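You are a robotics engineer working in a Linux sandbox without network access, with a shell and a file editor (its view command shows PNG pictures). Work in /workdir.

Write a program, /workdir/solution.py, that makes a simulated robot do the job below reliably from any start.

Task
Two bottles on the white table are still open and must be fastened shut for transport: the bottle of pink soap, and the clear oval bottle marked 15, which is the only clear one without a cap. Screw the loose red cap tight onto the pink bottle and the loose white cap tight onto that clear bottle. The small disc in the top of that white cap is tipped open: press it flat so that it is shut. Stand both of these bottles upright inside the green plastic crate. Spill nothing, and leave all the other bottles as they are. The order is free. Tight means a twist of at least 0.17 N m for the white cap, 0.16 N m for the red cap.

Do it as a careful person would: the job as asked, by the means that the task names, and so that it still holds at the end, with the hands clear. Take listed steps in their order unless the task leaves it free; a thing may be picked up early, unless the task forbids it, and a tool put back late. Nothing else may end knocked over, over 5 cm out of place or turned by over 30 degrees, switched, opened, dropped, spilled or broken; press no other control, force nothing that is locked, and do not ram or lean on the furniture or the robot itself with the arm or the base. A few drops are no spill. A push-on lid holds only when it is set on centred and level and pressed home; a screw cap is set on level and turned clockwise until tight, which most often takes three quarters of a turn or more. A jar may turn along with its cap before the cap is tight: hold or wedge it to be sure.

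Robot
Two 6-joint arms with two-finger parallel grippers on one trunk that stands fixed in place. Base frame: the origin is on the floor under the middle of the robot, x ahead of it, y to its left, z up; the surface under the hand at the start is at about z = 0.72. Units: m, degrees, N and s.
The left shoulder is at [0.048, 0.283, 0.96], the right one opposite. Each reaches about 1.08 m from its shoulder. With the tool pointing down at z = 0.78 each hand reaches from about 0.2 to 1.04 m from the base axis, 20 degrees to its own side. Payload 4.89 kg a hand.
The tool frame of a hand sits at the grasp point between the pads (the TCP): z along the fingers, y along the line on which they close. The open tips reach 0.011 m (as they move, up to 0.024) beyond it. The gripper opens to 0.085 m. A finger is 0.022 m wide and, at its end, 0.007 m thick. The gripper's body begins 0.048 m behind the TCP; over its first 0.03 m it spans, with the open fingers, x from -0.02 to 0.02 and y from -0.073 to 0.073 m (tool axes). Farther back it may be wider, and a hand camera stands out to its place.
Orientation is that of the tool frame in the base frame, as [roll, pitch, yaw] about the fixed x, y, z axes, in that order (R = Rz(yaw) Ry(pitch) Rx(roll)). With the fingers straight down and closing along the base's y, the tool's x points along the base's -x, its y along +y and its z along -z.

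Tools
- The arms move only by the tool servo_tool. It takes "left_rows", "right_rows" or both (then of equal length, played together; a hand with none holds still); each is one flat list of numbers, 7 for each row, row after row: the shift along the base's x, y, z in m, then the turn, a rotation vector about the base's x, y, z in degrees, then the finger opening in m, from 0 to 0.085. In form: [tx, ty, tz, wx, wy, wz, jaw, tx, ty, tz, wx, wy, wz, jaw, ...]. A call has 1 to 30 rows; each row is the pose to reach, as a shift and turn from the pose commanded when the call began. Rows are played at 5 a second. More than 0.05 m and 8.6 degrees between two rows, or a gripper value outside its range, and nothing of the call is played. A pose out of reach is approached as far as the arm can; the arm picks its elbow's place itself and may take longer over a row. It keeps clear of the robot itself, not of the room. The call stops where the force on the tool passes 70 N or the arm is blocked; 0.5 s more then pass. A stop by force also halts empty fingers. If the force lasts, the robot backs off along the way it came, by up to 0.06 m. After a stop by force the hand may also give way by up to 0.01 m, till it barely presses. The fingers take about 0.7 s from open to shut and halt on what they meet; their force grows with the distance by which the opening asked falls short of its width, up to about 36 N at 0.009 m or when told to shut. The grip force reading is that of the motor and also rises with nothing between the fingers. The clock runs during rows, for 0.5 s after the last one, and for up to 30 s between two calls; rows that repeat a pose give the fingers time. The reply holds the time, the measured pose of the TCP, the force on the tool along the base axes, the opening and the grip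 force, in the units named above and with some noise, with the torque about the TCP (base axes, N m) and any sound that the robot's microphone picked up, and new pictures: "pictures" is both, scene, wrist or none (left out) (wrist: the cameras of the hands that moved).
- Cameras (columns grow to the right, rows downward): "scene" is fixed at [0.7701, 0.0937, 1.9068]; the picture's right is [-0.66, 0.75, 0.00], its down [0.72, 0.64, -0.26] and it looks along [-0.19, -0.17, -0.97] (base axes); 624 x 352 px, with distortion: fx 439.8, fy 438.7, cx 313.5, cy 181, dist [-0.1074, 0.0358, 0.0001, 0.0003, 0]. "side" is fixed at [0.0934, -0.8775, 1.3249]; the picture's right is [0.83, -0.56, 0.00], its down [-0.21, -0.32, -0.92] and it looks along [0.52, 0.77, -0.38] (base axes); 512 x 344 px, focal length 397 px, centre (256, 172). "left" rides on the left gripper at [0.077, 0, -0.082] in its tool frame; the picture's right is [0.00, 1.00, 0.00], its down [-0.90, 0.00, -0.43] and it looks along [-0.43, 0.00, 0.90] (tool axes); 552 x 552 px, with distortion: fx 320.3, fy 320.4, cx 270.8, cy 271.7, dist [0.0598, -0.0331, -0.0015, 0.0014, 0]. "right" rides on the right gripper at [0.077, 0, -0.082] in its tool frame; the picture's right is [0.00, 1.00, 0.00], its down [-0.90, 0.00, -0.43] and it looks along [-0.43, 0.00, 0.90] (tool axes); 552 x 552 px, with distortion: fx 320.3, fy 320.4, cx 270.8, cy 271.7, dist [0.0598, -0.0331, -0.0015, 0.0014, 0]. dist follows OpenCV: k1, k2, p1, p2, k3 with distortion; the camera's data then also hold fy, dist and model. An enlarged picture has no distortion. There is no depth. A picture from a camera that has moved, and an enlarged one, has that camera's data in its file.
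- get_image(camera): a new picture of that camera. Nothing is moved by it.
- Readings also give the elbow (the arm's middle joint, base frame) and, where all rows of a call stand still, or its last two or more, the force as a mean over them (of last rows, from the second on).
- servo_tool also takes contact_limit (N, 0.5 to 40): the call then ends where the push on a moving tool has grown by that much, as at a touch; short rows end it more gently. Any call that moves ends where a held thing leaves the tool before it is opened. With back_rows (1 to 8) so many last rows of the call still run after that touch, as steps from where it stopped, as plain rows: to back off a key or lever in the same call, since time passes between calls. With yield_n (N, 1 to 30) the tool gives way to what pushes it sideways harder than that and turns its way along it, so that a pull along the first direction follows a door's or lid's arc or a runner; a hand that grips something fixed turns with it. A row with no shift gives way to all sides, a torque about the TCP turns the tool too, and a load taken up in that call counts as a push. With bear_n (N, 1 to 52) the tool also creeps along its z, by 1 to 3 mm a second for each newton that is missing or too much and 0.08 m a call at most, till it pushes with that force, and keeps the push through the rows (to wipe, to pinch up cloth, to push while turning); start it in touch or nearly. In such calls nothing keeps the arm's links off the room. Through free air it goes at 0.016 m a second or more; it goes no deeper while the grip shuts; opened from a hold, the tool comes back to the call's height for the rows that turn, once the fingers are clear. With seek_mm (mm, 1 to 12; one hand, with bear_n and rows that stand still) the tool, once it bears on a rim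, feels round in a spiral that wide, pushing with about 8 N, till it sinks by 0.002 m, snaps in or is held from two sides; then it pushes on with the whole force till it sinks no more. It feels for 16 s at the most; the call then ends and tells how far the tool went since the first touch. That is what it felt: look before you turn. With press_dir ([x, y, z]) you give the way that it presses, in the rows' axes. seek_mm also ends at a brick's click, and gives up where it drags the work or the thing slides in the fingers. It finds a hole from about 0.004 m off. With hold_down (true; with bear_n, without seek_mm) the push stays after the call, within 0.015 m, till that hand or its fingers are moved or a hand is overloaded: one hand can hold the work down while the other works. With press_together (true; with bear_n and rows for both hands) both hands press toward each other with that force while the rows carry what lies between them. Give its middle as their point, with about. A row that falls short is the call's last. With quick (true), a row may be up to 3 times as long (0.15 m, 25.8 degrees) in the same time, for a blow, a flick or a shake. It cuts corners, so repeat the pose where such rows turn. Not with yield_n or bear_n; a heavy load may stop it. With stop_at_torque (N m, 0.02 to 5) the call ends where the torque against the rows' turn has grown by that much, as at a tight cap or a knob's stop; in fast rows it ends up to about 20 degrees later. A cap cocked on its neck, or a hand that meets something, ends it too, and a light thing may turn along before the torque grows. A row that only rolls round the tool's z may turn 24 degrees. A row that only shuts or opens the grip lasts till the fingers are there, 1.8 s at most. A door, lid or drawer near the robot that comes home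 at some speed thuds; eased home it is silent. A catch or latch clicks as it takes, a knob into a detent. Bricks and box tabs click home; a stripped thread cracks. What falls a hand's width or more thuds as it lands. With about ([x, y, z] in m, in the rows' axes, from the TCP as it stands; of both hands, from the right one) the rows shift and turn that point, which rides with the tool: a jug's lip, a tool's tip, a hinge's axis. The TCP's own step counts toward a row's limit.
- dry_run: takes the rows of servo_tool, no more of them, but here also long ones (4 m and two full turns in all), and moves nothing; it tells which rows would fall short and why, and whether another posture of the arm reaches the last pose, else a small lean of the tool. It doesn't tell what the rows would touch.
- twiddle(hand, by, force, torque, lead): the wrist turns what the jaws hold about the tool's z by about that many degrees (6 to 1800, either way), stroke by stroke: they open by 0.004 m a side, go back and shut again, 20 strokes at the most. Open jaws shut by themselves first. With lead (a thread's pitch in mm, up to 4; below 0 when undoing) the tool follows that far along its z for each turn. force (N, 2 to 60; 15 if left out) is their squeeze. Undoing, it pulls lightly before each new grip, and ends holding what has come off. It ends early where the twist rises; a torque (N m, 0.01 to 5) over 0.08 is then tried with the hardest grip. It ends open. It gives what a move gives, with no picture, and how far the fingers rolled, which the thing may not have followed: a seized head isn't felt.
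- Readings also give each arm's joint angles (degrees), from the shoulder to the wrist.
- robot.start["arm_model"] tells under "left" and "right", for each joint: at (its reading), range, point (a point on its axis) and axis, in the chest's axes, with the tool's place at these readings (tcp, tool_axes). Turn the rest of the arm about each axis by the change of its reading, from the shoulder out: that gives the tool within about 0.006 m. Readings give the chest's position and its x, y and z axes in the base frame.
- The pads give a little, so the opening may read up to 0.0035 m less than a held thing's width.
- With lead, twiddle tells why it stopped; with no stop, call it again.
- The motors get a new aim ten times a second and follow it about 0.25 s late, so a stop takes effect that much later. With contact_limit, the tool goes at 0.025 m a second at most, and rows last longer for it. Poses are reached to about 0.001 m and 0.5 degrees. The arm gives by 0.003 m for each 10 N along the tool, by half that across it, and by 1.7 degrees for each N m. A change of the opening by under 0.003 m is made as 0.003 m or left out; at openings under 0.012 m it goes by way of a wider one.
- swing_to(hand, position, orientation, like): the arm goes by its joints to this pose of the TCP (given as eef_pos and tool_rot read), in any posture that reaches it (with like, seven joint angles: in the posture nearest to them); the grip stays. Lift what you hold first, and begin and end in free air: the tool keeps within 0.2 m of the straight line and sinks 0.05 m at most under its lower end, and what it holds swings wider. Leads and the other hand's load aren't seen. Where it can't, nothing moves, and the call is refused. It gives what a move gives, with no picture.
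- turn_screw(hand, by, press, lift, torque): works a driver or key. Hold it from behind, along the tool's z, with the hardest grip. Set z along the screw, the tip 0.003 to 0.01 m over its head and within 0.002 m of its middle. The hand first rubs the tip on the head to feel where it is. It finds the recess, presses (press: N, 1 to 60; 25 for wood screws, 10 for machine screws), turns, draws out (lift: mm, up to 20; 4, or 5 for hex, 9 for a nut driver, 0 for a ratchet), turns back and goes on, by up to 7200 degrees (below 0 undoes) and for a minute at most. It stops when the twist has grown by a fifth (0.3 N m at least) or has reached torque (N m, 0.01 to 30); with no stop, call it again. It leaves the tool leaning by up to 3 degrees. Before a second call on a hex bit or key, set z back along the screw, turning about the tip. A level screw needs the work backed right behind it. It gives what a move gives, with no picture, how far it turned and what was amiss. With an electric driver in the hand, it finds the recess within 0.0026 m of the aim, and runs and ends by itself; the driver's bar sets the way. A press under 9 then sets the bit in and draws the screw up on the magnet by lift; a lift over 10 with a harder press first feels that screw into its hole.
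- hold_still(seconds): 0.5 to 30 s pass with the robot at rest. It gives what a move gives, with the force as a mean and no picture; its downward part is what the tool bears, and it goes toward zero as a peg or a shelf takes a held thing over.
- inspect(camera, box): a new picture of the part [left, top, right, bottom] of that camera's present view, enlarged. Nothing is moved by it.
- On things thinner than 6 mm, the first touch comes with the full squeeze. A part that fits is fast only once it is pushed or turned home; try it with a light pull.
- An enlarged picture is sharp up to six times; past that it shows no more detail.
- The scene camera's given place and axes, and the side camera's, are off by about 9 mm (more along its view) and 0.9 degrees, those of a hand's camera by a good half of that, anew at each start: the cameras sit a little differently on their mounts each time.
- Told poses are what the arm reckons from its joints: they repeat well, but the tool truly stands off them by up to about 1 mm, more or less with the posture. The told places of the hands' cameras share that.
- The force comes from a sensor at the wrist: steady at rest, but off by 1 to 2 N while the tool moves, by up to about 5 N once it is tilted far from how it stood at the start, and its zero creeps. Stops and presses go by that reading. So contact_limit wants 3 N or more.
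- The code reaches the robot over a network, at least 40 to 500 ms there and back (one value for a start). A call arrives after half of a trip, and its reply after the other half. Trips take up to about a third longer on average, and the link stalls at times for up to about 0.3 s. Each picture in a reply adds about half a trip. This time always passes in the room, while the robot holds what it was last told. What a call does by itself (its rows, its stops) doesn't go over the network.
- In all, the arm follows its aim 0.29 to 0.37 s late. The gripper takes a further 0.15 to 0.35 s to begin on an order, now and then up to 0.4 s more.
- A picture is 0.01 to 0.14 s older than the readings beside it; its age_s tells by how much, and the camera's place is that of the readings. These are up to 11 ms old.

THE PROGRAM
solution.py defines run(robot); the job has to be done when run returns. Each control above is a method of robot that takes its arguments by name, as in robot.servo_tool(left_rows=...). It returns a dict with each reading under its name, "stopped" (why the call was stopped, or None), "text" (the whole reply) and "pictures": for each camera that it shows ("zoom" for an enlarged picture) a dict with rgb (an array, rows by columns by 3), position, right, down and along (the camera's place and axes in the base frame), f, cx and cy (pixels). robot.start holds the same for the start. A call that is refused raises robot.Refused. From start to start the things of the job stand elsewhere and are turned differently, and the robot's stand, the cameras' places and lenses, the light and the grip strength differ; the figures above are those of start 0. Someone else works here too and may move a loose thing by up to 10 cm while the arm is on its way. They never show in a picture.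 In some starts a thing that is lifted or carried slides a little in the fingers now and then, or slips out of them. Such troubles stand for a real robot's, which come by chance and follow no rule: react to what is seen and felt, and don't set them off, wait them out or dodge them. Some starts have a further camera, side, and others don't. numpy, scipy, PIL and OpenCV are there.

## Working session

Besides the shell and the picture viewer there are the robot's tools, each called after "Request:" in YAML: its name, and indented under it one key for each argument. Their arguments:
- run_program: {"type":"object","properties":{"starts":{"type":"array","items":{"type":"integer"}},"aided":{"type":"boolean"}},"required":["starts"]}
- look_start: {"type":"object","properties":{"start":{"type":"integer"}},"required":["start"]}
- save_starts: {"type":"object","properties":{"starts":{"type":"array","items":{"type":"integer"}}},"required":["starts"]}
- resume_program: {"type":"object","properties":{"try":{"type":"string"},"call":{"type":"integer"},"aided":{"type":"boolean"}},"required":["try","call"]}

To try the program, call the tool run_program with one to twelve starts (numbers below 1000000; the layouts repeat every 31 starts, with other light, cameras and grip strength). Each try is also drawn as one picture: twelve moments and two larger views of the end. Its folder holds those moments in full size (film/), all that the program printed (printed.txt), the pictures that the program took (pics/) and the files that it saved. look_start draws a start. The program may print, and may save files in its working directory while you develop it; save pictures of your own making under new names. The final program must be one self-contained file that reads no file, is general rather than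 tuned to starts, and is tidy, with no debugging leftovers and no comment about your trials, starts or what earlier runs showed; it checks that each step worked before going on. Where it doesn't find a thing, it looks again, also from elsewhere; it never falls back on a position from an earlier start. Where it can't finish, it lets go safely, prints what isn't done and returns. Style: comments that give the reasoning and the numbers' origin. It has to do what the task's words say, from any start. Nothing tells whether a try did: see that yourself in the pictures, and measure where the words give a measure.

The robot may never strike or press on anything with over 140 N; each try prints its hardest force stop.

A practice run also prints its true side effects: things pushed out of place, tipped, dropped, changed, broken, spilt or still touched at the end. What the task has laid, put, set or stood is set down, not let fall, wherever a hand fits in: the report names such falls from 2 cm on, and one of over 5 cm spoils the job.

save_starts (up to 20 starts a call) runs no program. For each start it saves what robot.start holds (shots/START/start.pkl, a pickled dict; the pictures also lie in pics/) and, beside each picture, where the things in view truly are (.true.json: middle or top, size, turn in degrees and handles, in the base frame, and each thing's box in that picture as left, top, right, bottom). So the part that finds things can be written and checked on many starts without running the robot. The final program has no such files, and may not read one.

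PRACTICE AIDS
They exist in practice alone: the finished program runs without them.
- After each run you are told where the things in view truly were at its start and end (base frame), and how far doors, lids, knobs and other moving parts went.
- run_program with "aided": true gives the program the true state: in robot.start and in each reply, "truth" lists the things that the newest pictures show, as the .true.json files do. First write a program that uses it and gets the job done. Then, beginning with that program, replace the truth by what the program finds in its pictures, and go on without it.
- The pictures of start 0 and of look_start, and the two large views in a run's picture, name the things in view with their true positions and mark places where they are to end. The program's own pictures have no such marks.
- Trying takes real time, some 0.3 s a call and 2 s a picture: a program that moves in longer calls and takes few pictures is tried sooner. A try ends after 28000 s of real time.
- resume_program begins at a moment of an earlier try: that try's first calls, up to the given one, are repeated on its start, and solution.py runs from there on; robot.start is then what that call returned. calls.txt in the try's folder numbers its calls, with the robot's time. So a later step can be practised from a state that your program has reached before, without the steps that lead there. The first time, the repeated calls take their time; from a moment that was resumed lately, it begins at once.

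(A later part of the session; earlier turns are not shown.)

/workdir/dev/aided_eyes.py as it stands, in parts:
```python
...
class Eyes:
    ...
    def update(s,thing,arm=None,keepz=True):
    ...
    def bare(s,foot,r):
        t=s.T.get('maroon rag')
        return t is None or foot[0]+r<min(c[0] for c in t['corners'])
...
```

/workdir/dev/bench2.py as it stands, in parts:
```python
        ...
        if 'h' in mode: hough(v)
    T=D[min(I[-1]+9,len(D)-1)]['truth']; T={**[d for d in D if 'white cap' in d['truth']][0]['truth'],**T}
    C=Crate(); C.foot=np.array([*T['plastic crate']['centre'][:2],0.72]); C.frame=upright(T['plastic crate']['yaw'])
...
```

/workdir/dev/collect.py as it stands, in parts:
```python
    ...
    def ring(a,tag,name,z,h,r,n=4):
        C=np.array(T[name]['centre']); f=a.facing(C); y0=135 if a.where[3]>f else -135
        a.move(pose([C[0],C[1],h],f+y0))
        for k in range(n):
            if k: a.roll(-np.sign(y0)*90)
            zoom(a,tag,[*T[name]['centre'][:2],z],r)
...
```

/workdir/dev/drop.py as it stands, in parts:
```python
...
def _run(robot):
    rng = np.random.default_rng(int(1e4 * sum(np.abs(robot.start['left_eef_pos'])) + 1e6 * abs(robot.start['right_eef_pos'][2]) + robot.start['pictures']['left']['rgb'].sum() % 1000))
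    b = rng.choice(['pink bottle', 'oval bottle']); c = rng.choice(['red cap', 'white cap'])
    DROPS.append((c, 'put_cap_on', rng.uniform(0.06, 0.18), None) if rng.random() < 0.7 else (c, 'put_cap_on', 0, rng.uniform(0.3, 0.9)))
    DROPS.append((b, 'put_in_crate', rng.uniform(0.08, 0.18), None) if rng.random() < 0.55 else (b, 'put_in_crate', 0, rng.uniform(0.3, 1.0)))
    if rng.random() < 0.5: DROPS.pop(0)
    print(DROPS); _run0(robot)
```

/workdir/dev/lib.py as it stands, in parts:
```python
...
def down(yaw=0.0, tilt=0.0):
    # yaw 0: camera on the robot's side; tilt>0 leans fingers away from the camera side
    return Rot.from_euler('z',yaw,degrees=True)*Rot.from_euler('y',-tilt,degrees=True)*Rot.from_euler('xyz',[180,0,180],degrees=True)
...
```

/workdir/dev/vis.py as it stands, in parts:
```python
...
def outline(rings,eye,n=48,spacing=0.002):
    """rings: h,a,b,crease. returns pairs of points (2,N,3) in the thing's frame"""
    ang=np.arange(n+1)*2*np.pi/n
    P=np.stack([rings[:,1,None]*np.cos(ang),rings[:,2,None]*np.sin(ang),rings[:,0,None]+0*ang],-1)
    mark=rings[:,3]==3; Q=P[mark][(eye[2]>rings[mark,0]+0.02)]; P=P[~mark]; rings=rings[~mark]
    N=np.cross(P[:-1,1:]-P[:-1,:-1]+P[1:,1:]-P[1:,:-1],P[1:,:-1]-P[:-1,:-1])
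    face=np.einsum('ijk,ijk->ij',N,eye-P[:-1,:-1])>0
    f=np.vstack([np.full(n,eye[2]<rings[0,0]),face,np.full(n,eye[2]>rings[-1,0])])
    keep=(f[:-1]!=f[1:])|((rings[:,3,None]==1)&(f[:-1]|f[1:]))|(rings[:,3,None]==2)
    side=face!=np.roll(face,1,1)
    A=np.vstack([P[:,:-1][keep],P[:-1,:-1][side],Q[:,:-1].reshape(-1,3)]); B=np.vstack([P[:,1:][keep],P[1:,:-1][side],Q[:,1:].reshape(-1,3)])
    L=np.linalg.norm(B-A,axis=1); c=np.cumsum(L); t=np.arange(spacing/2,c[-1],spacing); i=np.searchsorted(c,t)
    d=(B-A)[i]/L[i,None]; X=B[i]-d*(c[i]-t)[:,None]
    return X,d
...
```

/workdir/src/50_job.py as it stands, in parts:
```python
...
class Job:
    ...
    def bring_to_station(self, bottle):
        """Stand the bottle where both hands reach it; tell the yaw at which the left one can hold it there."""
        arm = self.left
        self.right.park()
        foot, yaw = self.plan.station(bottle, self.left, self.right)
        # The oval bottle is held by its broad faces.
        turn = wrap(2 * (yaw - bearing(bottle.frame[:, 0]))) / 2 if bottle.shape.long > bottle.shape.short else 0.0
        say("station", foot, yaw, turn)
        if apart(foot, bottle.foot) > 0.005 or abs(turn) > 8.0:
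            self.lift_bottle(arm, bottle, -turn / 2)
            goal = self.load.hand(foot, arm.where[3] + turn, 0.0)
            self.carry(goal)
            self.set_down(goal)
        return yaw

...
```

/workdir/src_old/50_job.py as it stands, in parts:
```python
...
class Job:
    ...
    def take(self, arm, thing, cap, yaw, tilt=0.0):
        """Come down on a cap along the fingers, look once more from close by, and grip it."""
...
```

```bash
cd /workdir; rm -rf src_v2; cp -r src src_v2
cat > src/10_head.py <<'E'
"""Screw the caps on the pink and the oval bottle, shut the white cap's disc, stand both bottles in the crate.

Seeing. The hands' cameras find each thing by matching the outline of a model of it, first in an overview
and then from close by. It is looked at again just before each grip, since it may have been moved.

Working. The left hand sets a cap on and turns it down till the bottle turns along. It stands the bottle
where both hands reach it and holds its body. The right hand tightens the cap by its torque sensor,
presses the disc flat, and lifts the bottle by its cap into the crate.

Checking. Each step ends with a check by opening, force, torque or picture, and raises Trouble if that
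fails. The hands then put down what they hold, look over the whole table again, stand up what has
fallen, and go on from the state that they see.

Units are m, degrees, N and N m, in the base frame, unless a comment says otherwise.
"""
from contextlib import suppress
from itertools import chain, product

import cv2
import numpy as np
from scipy.spatial.transform import Rotation

TABLE = 0.72  # the height of the table's top, as given
SAFE = TABLE + 0.24  # a TCP this high takes the fingers, and a cap in them, over bottles and crate (0.17 m)
OVER_RIM = TABLE + 0.39  # a TCP this high takes a bottle, held by its cap, over the crate's rim
PARK = {"left": [0.35, 0.55, 1.2], "right": [0.35, -0.55, 1.2]}  # out of the other arm's way and view
WIDE = 0.085  # the widest opening, as given
AJAR = 0.05  # an opening that goes round either cap with 0.01 m to spare on each side

UP = np.array([0.0, 0.0, 1.0])
NO_SHIFT = np.zeros((1, 3))
STILL = [0.0] * 6


class Trouble(Exception):
    """A step did not work; the text says what was seen or felt."""


class Missing(Trouble):
    """A thing is not where it was taken to be."""


# ---------------------------------------------------------------------------------------------- geometry


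def heading(degrees):
    """The level unit vector that points this way."""
    return np.array([np.cos(np.radians(degrees)), np.sin(np.radians(degrees)), 0.0])


def bearing(vector):
    """The direction of a vector seen from above, in degrees."""
    return np.degrees(np.arctan2(vector[1], vector[0]))


def wrap(degrees, middle=0.0):
    """The same angle, within half a turn of the middle."""
    return (degrees - middle + 180.0) % 360.0 - 180.0 + middle


def apart(a, b):
    """The distance between two points seen from above."""
    return float(np.hypot(a[0] - b[0], a[1] - b[1]))


def upright(yaw):
    """The axes of an upright thing that is turned by this much."""
    return Rotation.from_euler("z", yaw, degrees=True).as_matrix()


def grid(reach, step):
    """Level shifts on a square grid about zero."""
    line = step * np.arange(-round(reach / step), round(reach / step) + 1)
    return np.stack(np.meshgrid(line, line, [0.0]), -1).reshape(-1, 3)


def beads(a, b, radius):
    """A rod from a to b as a row of overlapping balls (x, y, z, radius)."""
    count = 2 + int(np.linalg.norm(np.subtract(b, a)) / (0.7 * radius))
    return np.c_[np.linspace(a, b, count), np.full(count, radius)]


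def best(found):
    """Of entries that begin with a score, the one that scores highest."""
    return max(found, key=lambda entry: entry[0])


def pose(point, yaw, tilt=0.0):
    """A hand's pose: x, y, z, yaw, tilt. The jaws always close along a level line.

    With no tilt the fingers point down and the camera stands on the side opposite to yaw.
    A tilt swings the fingers up towards yaw, and the camera under the hand.
    """
    return np.array([*point[:3], yaw, tilt], float)


def axes(where):
    """The tool's x, y and z at a pose, as the columns of a matrix."""
    ahead, tilt = heading(where[3]), np.radians(where[4])
    along = np.sin(tilt) * ahead - np.cos(tilt) * UP
    across = heading(where[3] + 90.0)
    return np.stack([np.cross(across, along), across, along], 1)


def shifted(where, shift):
    """The pose moved by a shift."""
    return pose(where[:3] + shift, where[3], where[4])


def at_height(where, z):
    """The pose raised or lowered to a height."""
    return pose([where[0], where[1], z], where[3], where[4])


def backed(where, distance):
    """The pose drawn back along the fingers."""
    return shifted(where, -distance * axes(where)[:, 2])


def drawn_out(where):
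    """The pose drawn back along the fingers till they are clear of whatever they stood round."""
    if abs(where[4]) > 32.0:  # a hand that comes from the side goes back by a bottle's width and the tips' reach
        return backed(where, 0.09)
    return backed(where, max(0.045, (SAFE - where[2]) / np.cos(np.radians(where[4]))))
E
cat > src/20_arm.py <<'E'


# -------------------------------------------------------------------------------------------------- arms


def tip_reach(jaw):
    """How far the finger tips stand beyond the TCP: as given 0.011 m open and 0.024 m shut, on an arc."""
    return 0.011 + 0.013 * (1.0 - (jaw / WIDE) ** 3)


def hand_balls(jaw):
    """Balls that cover the hand, in the tool frame. The sizes are those given, or read off pictures of it."""
    tip, rods = tip_reach(jaw), []
    for side in (-1, 1):  # each finger: its pad, its outer and inner link, and its half of the body
        pad, knuckle = side * (jaw / 2 + 0.006), side * (jaw / 2 + 0.021)
        crank = side * (0.051 + 0.14 * jaw)
        for x in (-0.005, 0.005):
            rods.append(beads([x, pad, tip - 0.0065], [x, pad, tip - 0.04], 0.007))
            rods.append(beads([x, knuckle, tip - 0.047], [x, crank, tip - 0.095], 0.011))
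        rods.append(beads([0, pad, tip - 0.047], [0, side * 0.013, -0.07], 0.013))
        rods.append(beads([0, side * 0.008, -0.067], [0, side * 0.023, -0.085], 0.021))
    rods += [[[*(0.029 * heading(angle))[:2], -0.111, 0.011]] for angle in range(0, 360, 30)]  # the flange
    rods.append(beads([0, 0, -0.135], [0, 0, -0.27], 0.041))  # the wrist
    rods += [beads([0.04, 0, -0.114], [0.07, 0, -0.1], 0.009), [[0.083, 0, -0.093, 0.02]]]  # the camera on its mount
    rods.append(beads([-0.04, 0, -0.094], [-0.04, 0, -0.11], 0.021))  # the bulge opposite the camera
    return np.vstack(rods)


class Link:
    """The robot's controls, with the newest readings kept."""

    def __init__(self, robot):
        self.robot, self.readings = robot, dict(robot.start)

    def call(self, control, **arguments):
        try:
            reply = getattr(self.robot, control)(**arguments)
        except self.robot.Refused as refusal:
            raise Trouble(f"{control} was refused: {refusal}") from None
        self.readings.update(reply)
        return reply


class Arm:
    """One arm: where its links would be at a pose, and checked moves between poses."""

    def __init__(self, link, side):
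        self.link, self.side = link, side
        model = link.readings["arm_model"][side]
        points, joint_axes = np.array(model["point"]), np.array(model["axis"])
        self.shoulder = points[0] + link.readings["chest position"]
        # The links' lengths, and their offsets along the shoulder's level axis, come from the robot's own model.
        offsets = (points - points[0]) @ joint_axes[1]
        flat = points - np.outer(offsets, joint_axes[1])
        self.upper_arm = np.linalg.norm(flat[3] - flat[1])
        self.forearm = np.linalg.norm(flat[4] - flat[3])
        self.wrist_offset = offsets[5]
        self.wrist_link = abs((points[6] - points[5]) @ joint_axes[5])
        self.hand_length = abs((model["tcp"] - points[5]) @ joint_axes[6])
        self.jaw = self.opening = WIDE  # the opening asked now, and the last one that was not a grip
        self.yaw = 0.0

    def read(self, name):
        return np.array(self.link.readings[f"{self.side}_{name}"], float)

    @property
    def rotation(self):
        return Rotation.from_euler("xyz", self.read("tool_rot"), degrees=True)

    @property
    def where(self):
        """The measured pose; its yaw is counted on from the last one, as the wrist is wound."""
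        _, across, along = self.rotation.as_matrix().T
        yaw = wrap(bearing(across) - 90.0, self.yaw)
        return pose(self.read("eef_pos"), yaw, np.degrees(np.arctan2(along @ heading(yaw), -along[2])))

    def facing(self, point):
        """The way the arm points when its wrist is at this point; also the yaw at mid roll."""
        reach = max(apart(point, self.shoulder), 1.05 * abs(self.wrist_offset))
        return bearing(point[:2] - self.shoulder[:2]) - np.degrees(np.arcsin(self.wrist_offset / reach))

    def balls(self, where, hand):
        """Balls that cover hand, wrist and forearm at a pose, or None if it is out of easy reach or too low."""
        frame = axes(where)
        centre = where[:3] - self.hand_length * frame[:, 2]
        facing = self.facing(centre)
        ahead, sideways = heading(facing), heading(facing + 90.0)
        bend = np.cross(frame[:, 2], sideways)
        if np.linalg.norm(bend) < 0.35:  # within 20 degrees of the wrist's singular pose
            return None
        bend /= np.linalg.norm(bend)
        wrist = centre - self.wrist_link * bend
        out, high = (wrist - self.shoulder) @ ahead, wrist[2] - self.shoulder[2]
        upper, fore = self.upper_arm, self.forearm
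        cosine = (out ** 2 + high ** 2 - upper ** 2 - fore ** 2) / (2 * upper * fore)
        roll = np.degrees(np.arctan2(np.cross(bend, frame[:, 0]) @ frame[:, 2], -bend @ frame[:, 0]))
        # The elbow stays between 20 and 150 degrees, and the roll 5 degrees short of its stops at 175.
        if not -0.87 < cosine < 0.94 or abs(roll) > 170.0 or abs(where[3] - facing) > 180.0:
            return None
        if out < 0.12 or np.hypot(*wrist[:2]) < 0.24:  # the robot keeps its wrists 0.22 m from the trunk's axis
            return None
        rise = np.arctan2(high, out) + np.arctan2(fore * np.sqrt(1 - cosine ** 2), upper + fore * cosine)
        elbow = self.shoulder + upper * (np.cos(rise) * ahead + np.sin(rise) * UP)
        inner = wrist - self.wrist_offset * sideways
        balls = np.vstack([np.c_[where[:3] + hand[:, :3] @ frame.T, hand[:, 3]],
                           beads(centre, wrist - 0.025 * bend, 0.043),  # the links are about 0.085 m thick
                           beads(wrist, inner - 0.2 * self.wrist_offset * sideways, 0.043),
                           beads(inner, elbow, 0.045)])
        return balls if np.min(balls[:, 2] - balls[:, 3]) > TABLE + 0.002 else None

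    def reaches(self, point):
        """Whether the hand gets to this point with its fingers down."""
        return self.balls(pose(point, self.facing(point)), np.zeros((1, 4))) is not None

    def play(self, rows, **options):
        """Play rows of shift and turn with the present opening; tells whether an awaited touch ended them."""
        flat = [float(number) for row in rows for number in (*row, self.jaw)]
        stopped = self.link.call("servo_tool", **{self.side + "_rows": flat}, **options)["stopped"]
        if stopped and not ("contact_limit" in options and "as was asked" in stopped):
            raise Trouble(f"the {self.side} arm {stopped}")
        return bool(stopped)

    def reached(self, goal):
        """Whether the hand is at a pose, within three or four times what the arm is good for."""
        miss = self.where - goal
        return np.linalg.norm(miss[:3]) < 0.003 and np.hypot(miss[3], miss[4]) < 2.0

    def move(self, goal, step=0.045, **options):
        """Go straight to a pose by this step a row; tells whether a touch ended the move.

        The longest step, and the 7.8 degrees a row, are nine tenths of what a row may take.
        """
        for _ in range(5):
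            start, rotation = self.where, self.rotation
            way = goal - start
            count = int(np.ceil(max(np.linalg.norm(way[:3]) / step, np.hypot(way[3], way[4]) / 7.8, 1)))
            rows = []
            for row in range(1, min(count, 22) + 1):  # 22 rows keep a call's turn under half a turn
                via = start + way * row / count
                turn = Rotation.from_matrix(axes(via)) * rotation.inv()
                rows.append([*(via - start)[:3], *turn.as_rotvec(degrees=True)])
            self.yaw = via[3]
            if self.play(rows, **options):
                return True
            for _ in range(2):  # the arm lags, most of all where its wrist must swing
                if not self.reached(via):
                    self.play([STILL] * 2)
            if self.reached(goal):  # else the rest follows, as after a press, whose aim lay deeper
                return False
        raise Trouble(f"the {self.side} arm fell short of {np.round(goal, 3)}")

    def roll(self, degrees, step=23.0, **options):
        """Turn about the tool's own z, anticlockwise from above; such a row may take 24 degrees."""
        count = int(np.ceil(abs(degrees) / step))
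        axis, before = -self.rotation.as_matrix()[:, 2], self.read("joint angles")[6]
        rows = [[0, 0, 0, *(axis * degrees * row / count)] for row in range(1, count + 1)]
        yaw = self.where[3]
        try:
            self.play(rows + rows[-1:], **options)
        finally:  # the last joint tells how far the wrist is wound, even if the turn was cut short
            self.yaw = yaw + np.sign(degrees) * abs(self.read("joint angles")[6] - before)

    def grip(self, jaw):
        """Set the opening, wait for the fingers, and tell the opening that they reached."""
        if jaw != self.jaw:
            self.jaw, self.opening = jaw, jaw or self.opening
            self.play([STILL] * 2)
        return float(self.read("gripper_width"))

    def weigh(self):
        """The upward force on the tool. The sensor errs by the way it last moved, so it is read after short lifts."""
        forces = []
        for _ in range(3):
            self.play([[0, 0, 0.003, 0, 0, 0]] * 4)
            forces.append(self.read("force")[2])
        return np.mean(forces)

    def travel(self, goal, step=0.045):
        """Up to a height that clears everything, across, and down to the goal."""
        if self.where[2] < SAFE - 0.04:  # from 0.2 m over the table on, the empty fingers clear all as it is
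            self.move(at_height(self.where, SAFE), step)
        start, over = self.where, at_height(goal, max(goal[2], SAFE - 0.03))
        wound = start[3] - self.facing(start) + self.facing(goal)
        if abs(goal[3] - wound) > 70.0 and abs(goal[4]) < 1.0:  # a pure roll may go three times as fast
            if not self.reached(pose(over, wound)):
                self.move(pose(over, wound), step)
            self.roll(goal[3] - self.where[3])
        elif not self.reached(over):
            self.move(over, step)
        if goal[2] < over[2]:
            self.move(goal, step)

    def let_go(self):
        """Open as wide as before the grip, and draw back along the fingers till they are clear."""
        self.grip(self.opening)
        self.move(drawn_out(self.where), 0.02)

    def park(self):
        self.travel(pose(PARK[self.side], 0.0))
E
cat > src/30_things.py <<'E'


# ------------------------------------------------------------------------------------------------ things


class Shape:
    """Level ellipses stacked on a foot, as rings (height, half length, half width) in mm.

    Marks are circles (height, radius) that show from above though they are no outline.
    The tint bounds the colour against the table's: log red/green, log blue/green, green.
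    """
    corners = np.linspace(0, 2 * np.pi, 49)

    def __init__(self, rings, marks, tint):
        self.given = rings, marks
        self.rings, self.marks, self.tint = np.array(rings) / 1000.0, np.reshape(marks, (-1, 2)) / 1000.0, tint
        self.height, (_, self.long, self.short) = self.rings[-1, 0], self.rings.max(0)
        self.tall = self.height > 3 * self.long
        closed = np.vstack([self.rings[0] * [1, 0, 0], self.rings, self.rings[-1] * [1, 0, 0]])
        self.mesh = self.circles(closed)
        round_way = np.diff(self.mesh[:-1] + self.mesh[1:], axis=1)
        self.normals = np.cross(round_way, np.diff(self.mesh, axis=0)[:, :-1])
        # Where the profile bends by nearly a right angle, an edge shows even inside the outline.
        slopes = np.arctan2(*np.diff(closed[:, :2], axis=0).T)
        self.creases = np.abs(np.diff(slopes))[:, None] > np.radians(70)
        # The skin is points all over the thing, about 0.015 m apart; the core is a few inside, for its colour.
        heights = np.linspace(0, self.height, 2 + int(self.height / 0.015))
        slices = np.stack([np.interp(heights, self.rings[:, 0], column) for column in self.rings.T], 1)
        self.skin = self.circles(slices)[:, :-1:4].reshape(-1, 3)
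        self.core = np.array([self.short / 2 * heading(120 * k) + self.height * (0.15 + 0.07 * k) * UP
                              for k in range(9)])

    def circles(self, rings):
        height, long, short = rings.T[:, :, None]
        return np.stack([long * np.cos(self.corners), short * np.sin(self.corners), height + 0 * self.corners], -1)

    def topped(self, cap, seat):
        """This bottle with that cap's rim at this height. Its colour is read on the cap, which is opaque."""
        rim, (rings, marks), (cap_rings, cap_marks) = 1000 * seat, self.given, cap.given
        rings = [ring for ring in rings if ring[0] < rim] + [(rim + height, *rest) for height, *rest in cap_rings]
        marks = [mark for mark in marks if mark[0] < rim - 20] + [(rim + height, size) for height, size in cap_marks]
        shape = Shape(rings, marks, cap.tint)
        shape.core = cap.core + seat * UP
        return shape

    def outline(self, eye, count):
        """So many points, evenly spread on the edges that this eye sees, and the edges' directions."""
        front = np.einsum("ijk,ijk->ij", self.normals, eye - self.mesh[:-1, :-1]) > 0
        level = (front[:-1] != front[1:]) | (self.creases & (front[:-1] | front[1:]))
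        plumb = front != np.roll(front, 1, axis=1)
        marks = self.circles(self.marks[self.marks[:, 0] + 0.02 < eye[2]][:, [0, 1, 1]])
        starts = np.vstack([self.mesh[1:-1, :-1][level], self.mesh[:-1, :-1][plumb], *marks[:, :-1]])
        ends = np.vstack([self.mesh[1:-1, 1:][level], self.mesh[1:, :-1][plumb], *marks[:, 1:]])
        lengths = np.linalg.norm(ends - starts, axis=1)
        gone = np.cumsum(lengths)
        wanted = (np.arange(count) + 0.5) * gone[-1] / count
        piece = np.searchsorted(gone, wanted)
        ways = (ends - starts)[piece] / lengths[piece, None]
        return ends[piece] - ways * (gone[piece] - wanted)[:, None], ways

    def balls(self, foot, frame):
        """Small balls all over the shape at a pose."""
        return np.c_[foot + self.skin @ frame.T, np.full(len(self.skin), 0.001)]

    def rests(self, fallen):
        """The ways to rest on a level top, as (axes, offset of the foot from under the middle).

        A fallen cap lies flat; a fallen bottle may also lean, on the edge of its foot or against something.
        The ways are at most 30 degrees apart, which a fit from close by makes up.
        """
        frames = [upright(yaw) for yaw in (range(0, 180, 30) if self.long > self.short else [0])]
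        if fallen:
            for lean in (22, 45, 68, 90) if self.tall else (90,):
                yaws = np.linspace(0, 360, int(24 * np.sin(np.radians(lean))), endpoint=False)
                frames += [upright(yaw) @ Rotation.from_euler("x", lean, degrees=True).as_matrix() for yaw in yaws]
        return [(frame, self.offset(frame)) for frame in frames]

    def offset(self, frame):
        """Where the foot is, from the point under the middle, as the shape rests with these axes."""
        return np.array([*-self.height / 2 * frame[:2, 2], -np.min(self.skin @ frame[2])])

    def gaps(self, balls):
        """The room between the shape and each of these balls, given in its own axes."""
        long, short = np.maximum(self.rings[:-1], self.rings[1:]).T[1:, :, None]
        level = np.hypot(np.maximum(np.abs(balls[:, 0]) - (long - short), 0), balls[:, 1]) - short
        plumb = np.maximum(self.rings[:-1, :1] - balls[:, 2], balls[:, 2] - self.rings[1:, :1])
        return np.hypot(np.maximum(level, 0), np.maximum(plumb, 0)).min(0) - balls[:, 3]


# The tints' lower and upper bounds are read off pictures of the things, with room for shade and gloss.
WHITE = (-0.06, -0.06, 0.65), (0.06, 0.06, 9.0)
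SHADED_WHITE = (-0.06, -0.06, 0.4), WHITE[1]  # the hollow of a cap on its head is half as bright
PINK = (0.09, -0.06, 0.45), (0.45, 0.11, 9.0)
RED = (0.65, -0.1, 0.05), (2.5, 0.6, 9.0)
GREEN = (-1.0, -1.0, 0.1), (-0.17, -0.17, 0.8)

# The things' measures are read off their outlines in close pictures.
RED_CAP = Shape([(0, 15.1, 15.1), (18.7, 15, 15)], [], RED)
WHITE_CAP = Shape([(0, 12.8, 12.8), (26.3, 12.9, 12.9)], [(26.3, 11.8)], SHADED_WHITE)
PINK_BOTTLE = Shape([(0, 28, 28), (4, 28.4, 28.4), (96.2, 28.4, 28.4), (106.2, 24, 24), (119.4, 12.5, 12.5),
                     (126, 10.6, 10.6), (145, 11.3, 11.3)],
                    [(97.4, 28), (125.8, 15), (125, 11.4)], PINK)
OVAL_BOTTLE = Shape([(0, 24.6, 13.6), (45, 29, 15.2), (85, 32.8, 18.2), (107, 32.2, 18.2), (117, 30.4, 17),
                     (126, 25.5, 16), (130, 21, 16), (132, 11.5, 11.5), (137, 10, 10), (154, 10.3, 10.3)],
                    [(135.2, 10.2), (147.8, 10.2)], WHITE)

# The stages of the work on a bottle.
OPEN, CAPPED, THREADED, TIGHT, SHUT, CRATED = range(6)


class Thing:
    """A cap or a bottle, and where it is taken to be: its foot, its axes, and how far off that may be."""

    def __init__(self, name, shape):
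        self.name, self.shape = name, shape
        self.head = shape  # the cap by which it is gripped
        self.foot, self.frame, self.doubt = None, np.eye(3), 0.0

    def put(self, foot, frame, doubt):
        self.foot, self.frame, self.doubt = np.array(foot, float), frame, doubt

    def settle(self, ground):
        """Take the thing to rest over this point; plumb, if it is so within 8 degrees."""
        axis = self.frame[:, 2]
        if abs(axis[2]) > 0.99:
            self.frame = Rotation.from_rotvec(np.cross(axis, np.sign(axis[2]) * UP)).as_matrix() @ self.frame
        self.foot = ground + self.shape.offset(self.frame)

    @property
    def middle(self):
        return self.foot + self.shape.height / 2 * self.frame[:, 2]

    @property
    def stands(self):
        return self.frame[2, 2] > 0.99

    @property
    def anchor(self):
        """The point of its axis that a view from above pins down best: its top, or its middle as it lies."""
        return self.foot + self.frame[:, 2] * self.shape.height * (1 + self.frame[2, 2]) / 2

    @property
    def balls(self):
        return self.shape.balls(self.foot, self.frame)

    def gaps(self, balls):
        return self.shape.gaps(np.c_[(balls[:, :3] - self.foot) @ self.frame, balls[:, 3]])


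class Bottle(Thing):
    """A bottle with its cap, and how far the work on it has come."""

    def __init__(self, name, shape, cap, seat, twist, disc):
        super().__init__(name, shape)
        self.bare, self.cap, self.seat, self.twist, self.disc = shape, cap, seat, twist, disc
        self.head, self.stage = cap.shape, OPEN

    def shape_at(self, stage):
        if stage == OPEN:
            return self.bare
        # A cap that is only set on rests on the thread's start, about one turn's lead over its seat.
        return self.bare.topped(self.cap.shape, self.seat + 0.0035 * (stage == CAPPED))

    def reach(self, stage):
        self.stage, self.shape = stage, self.shape_at(stage)
        if stage != OPEN:
            self.cap.foot = None


class Crate:
    """The crate: 0.4 x 0.3 m over its rim, which is 0.015 m wide; its foot is a little smaller."""
    half, height, floor, rim, taper = np.array([0.2, 0.15, 0.0]), 0.17, 0.012, 0.015, 0.005

    def __init__(self):
        self.foot, self.frame = None, np.eye(3)

    def outside(self, points):
        """How far these points lie outside the crate's outline, seen from above; below 0 inside."""
        beyond = (np.abs((points[..., :3] - self.foot) @ self.frame) - self.half)[..., :2]
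        return np.linalg.norm(np.maximum(beyond, 0), axis=-1) + np.minimum(beyond.max(-1), 0)

    def gaps(self, balls):
        """The room between the walls and each of these balls."""
        level = np.maximum(np.abs(self.outside(balls) + self.rim / 2) - self.rim / 2, 0)
        plumb = np.maximum(balls[:, 2] - TABLE - self.height, 0)
        return np.hypot(level, plumb) - balls[:, 3]

    def hides(self, point, eye):
        """Whether a wall stands between this point and this eye."""
        at_rim = point + (eye - point) * (TABLE + self.height - point[2]) / (eye - point)[2]
        return (self.outside(point) < 0) != (self.outside(at_rim) < 0)

    def border(self, eye, offset):
        """Points so far outside the outline that this eye sees, in the crate's own axes.

        On each side the outline is the rim or the foot, whichever stands out farther in the view.
        """
        points, line = [], np.linspace(-0.85, 0.85, 9)[:, None]  # short of the corners, which are rounded
        for side in map(heading, range(0, 360, 90)):
            beyond = eye @ side - self.half @ np.abs(side)
            low = beyond * self.height > self.taper * (eye[2] - self.height)
            edge = (side + line * np.cross(UP, side)) * (self.half - low * self.taper + offset)
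            points.append(edge if low else edge + self.height * UP)
        return np.vstack(points)


class Scene:
    """All that is known of the table."""

    def __init__(self):
        # The seats are the heights of the caps' rims when they are screwed home; the twists are those asked for.
        self.bottles = (
            Bottle("pink bottle", PINK_BOTTLE, Thing("red cap", RED_CAP), seat=0.1295, twist=0.16, disc=False),
            Bottle("oval bottle", OVAL_BOTTLE, Thing("white cap", WHITE_CAP), seat=0.138, twist=0.17, disc=True))
        self.crate, self.clutter = Crate(), np.zeros((0, 3))

    @property
    def things(self):
        """The bottles and the loose caps whose places are known."""
        return [thing for bottle in self.bottles for thing in (bottle, bottle.cap) if thing.foot is not None]

    def room(self, balls, but=None):
        """The least room between these balls and the things of the job; none for a pose out of reach."""
        if balls is None:
            return -np.inf
        return min(thing.gaps(balls).min() for thing in (*self.things, self.crate) if thing is not but)

    def ground(self, point):
        """The point under this one, on the table or on the crate's floor."""
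        return np.array([*point[:2], TABLE + self.crate.floor * (self.crate.outside(np.asarray(point)) < 0)])

    def rules_out(self, middle, thing):
        """Whether something else is where the thing's middle would be. Loose caps are never over the crate."""
        in_crate = self.crate.outside(middle) < 0 and not isinstance(thing, Bottle)
        return in_crate or self.room(np.array([[*middle, 0.008]]), thing) < 0

    def elbow_room(self, foot, thing):
        """How far the thing would be from everything else, and from the table's edge, if it stood here."""
        post = beads(foot, foot + thing.shape.height * UP, thing.shape.long)
        to_clutter = np.linalg.norm((self.clutter - foot)[:, :2], axis=1).min(initial=np.inf)
        return min(self.room(post, thing), to_clutter - thing.shape.long)


class Load:
    """A thing in a hand. The fingers centre it between them."""

    def __init__(self, arm, thing, grip):
        self.arm, self.thing, self.home = arm, thing, grip
        self.offset, self.frame = (thing.foot - grip[:3]) @ axes(grip) * [1, 0, 1], axes(grip).T @ thing.frame

    def placed(self, where):
        """The thing's foot and axes with the hand at this pose."""
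        return where[:3] + axes(where) @ self.offset, axes(where) @ self.frame

    def balls(self, where):
        return self.thing.shape.balls(*self.placed(where))

    def hand(self, foot, yaw, tilt):
        """The hand's pose that brings the thing's foot to this point."""
        where = pose(foot, yaw, tilt)
        return shifted(where, -axes(where) @ self.offset)

    def resting(self, spot, yaw, tilt):
        """The hand's pose that rests the thing with its middle over this spot."""
        where = pose(spot, yaw, tilt)
        balls = self.balls(where)
        return shifted(where, spot - [*balls[:, :2].mean(0), balls[:, 2].min()])
E
```

```text
(no output)
```

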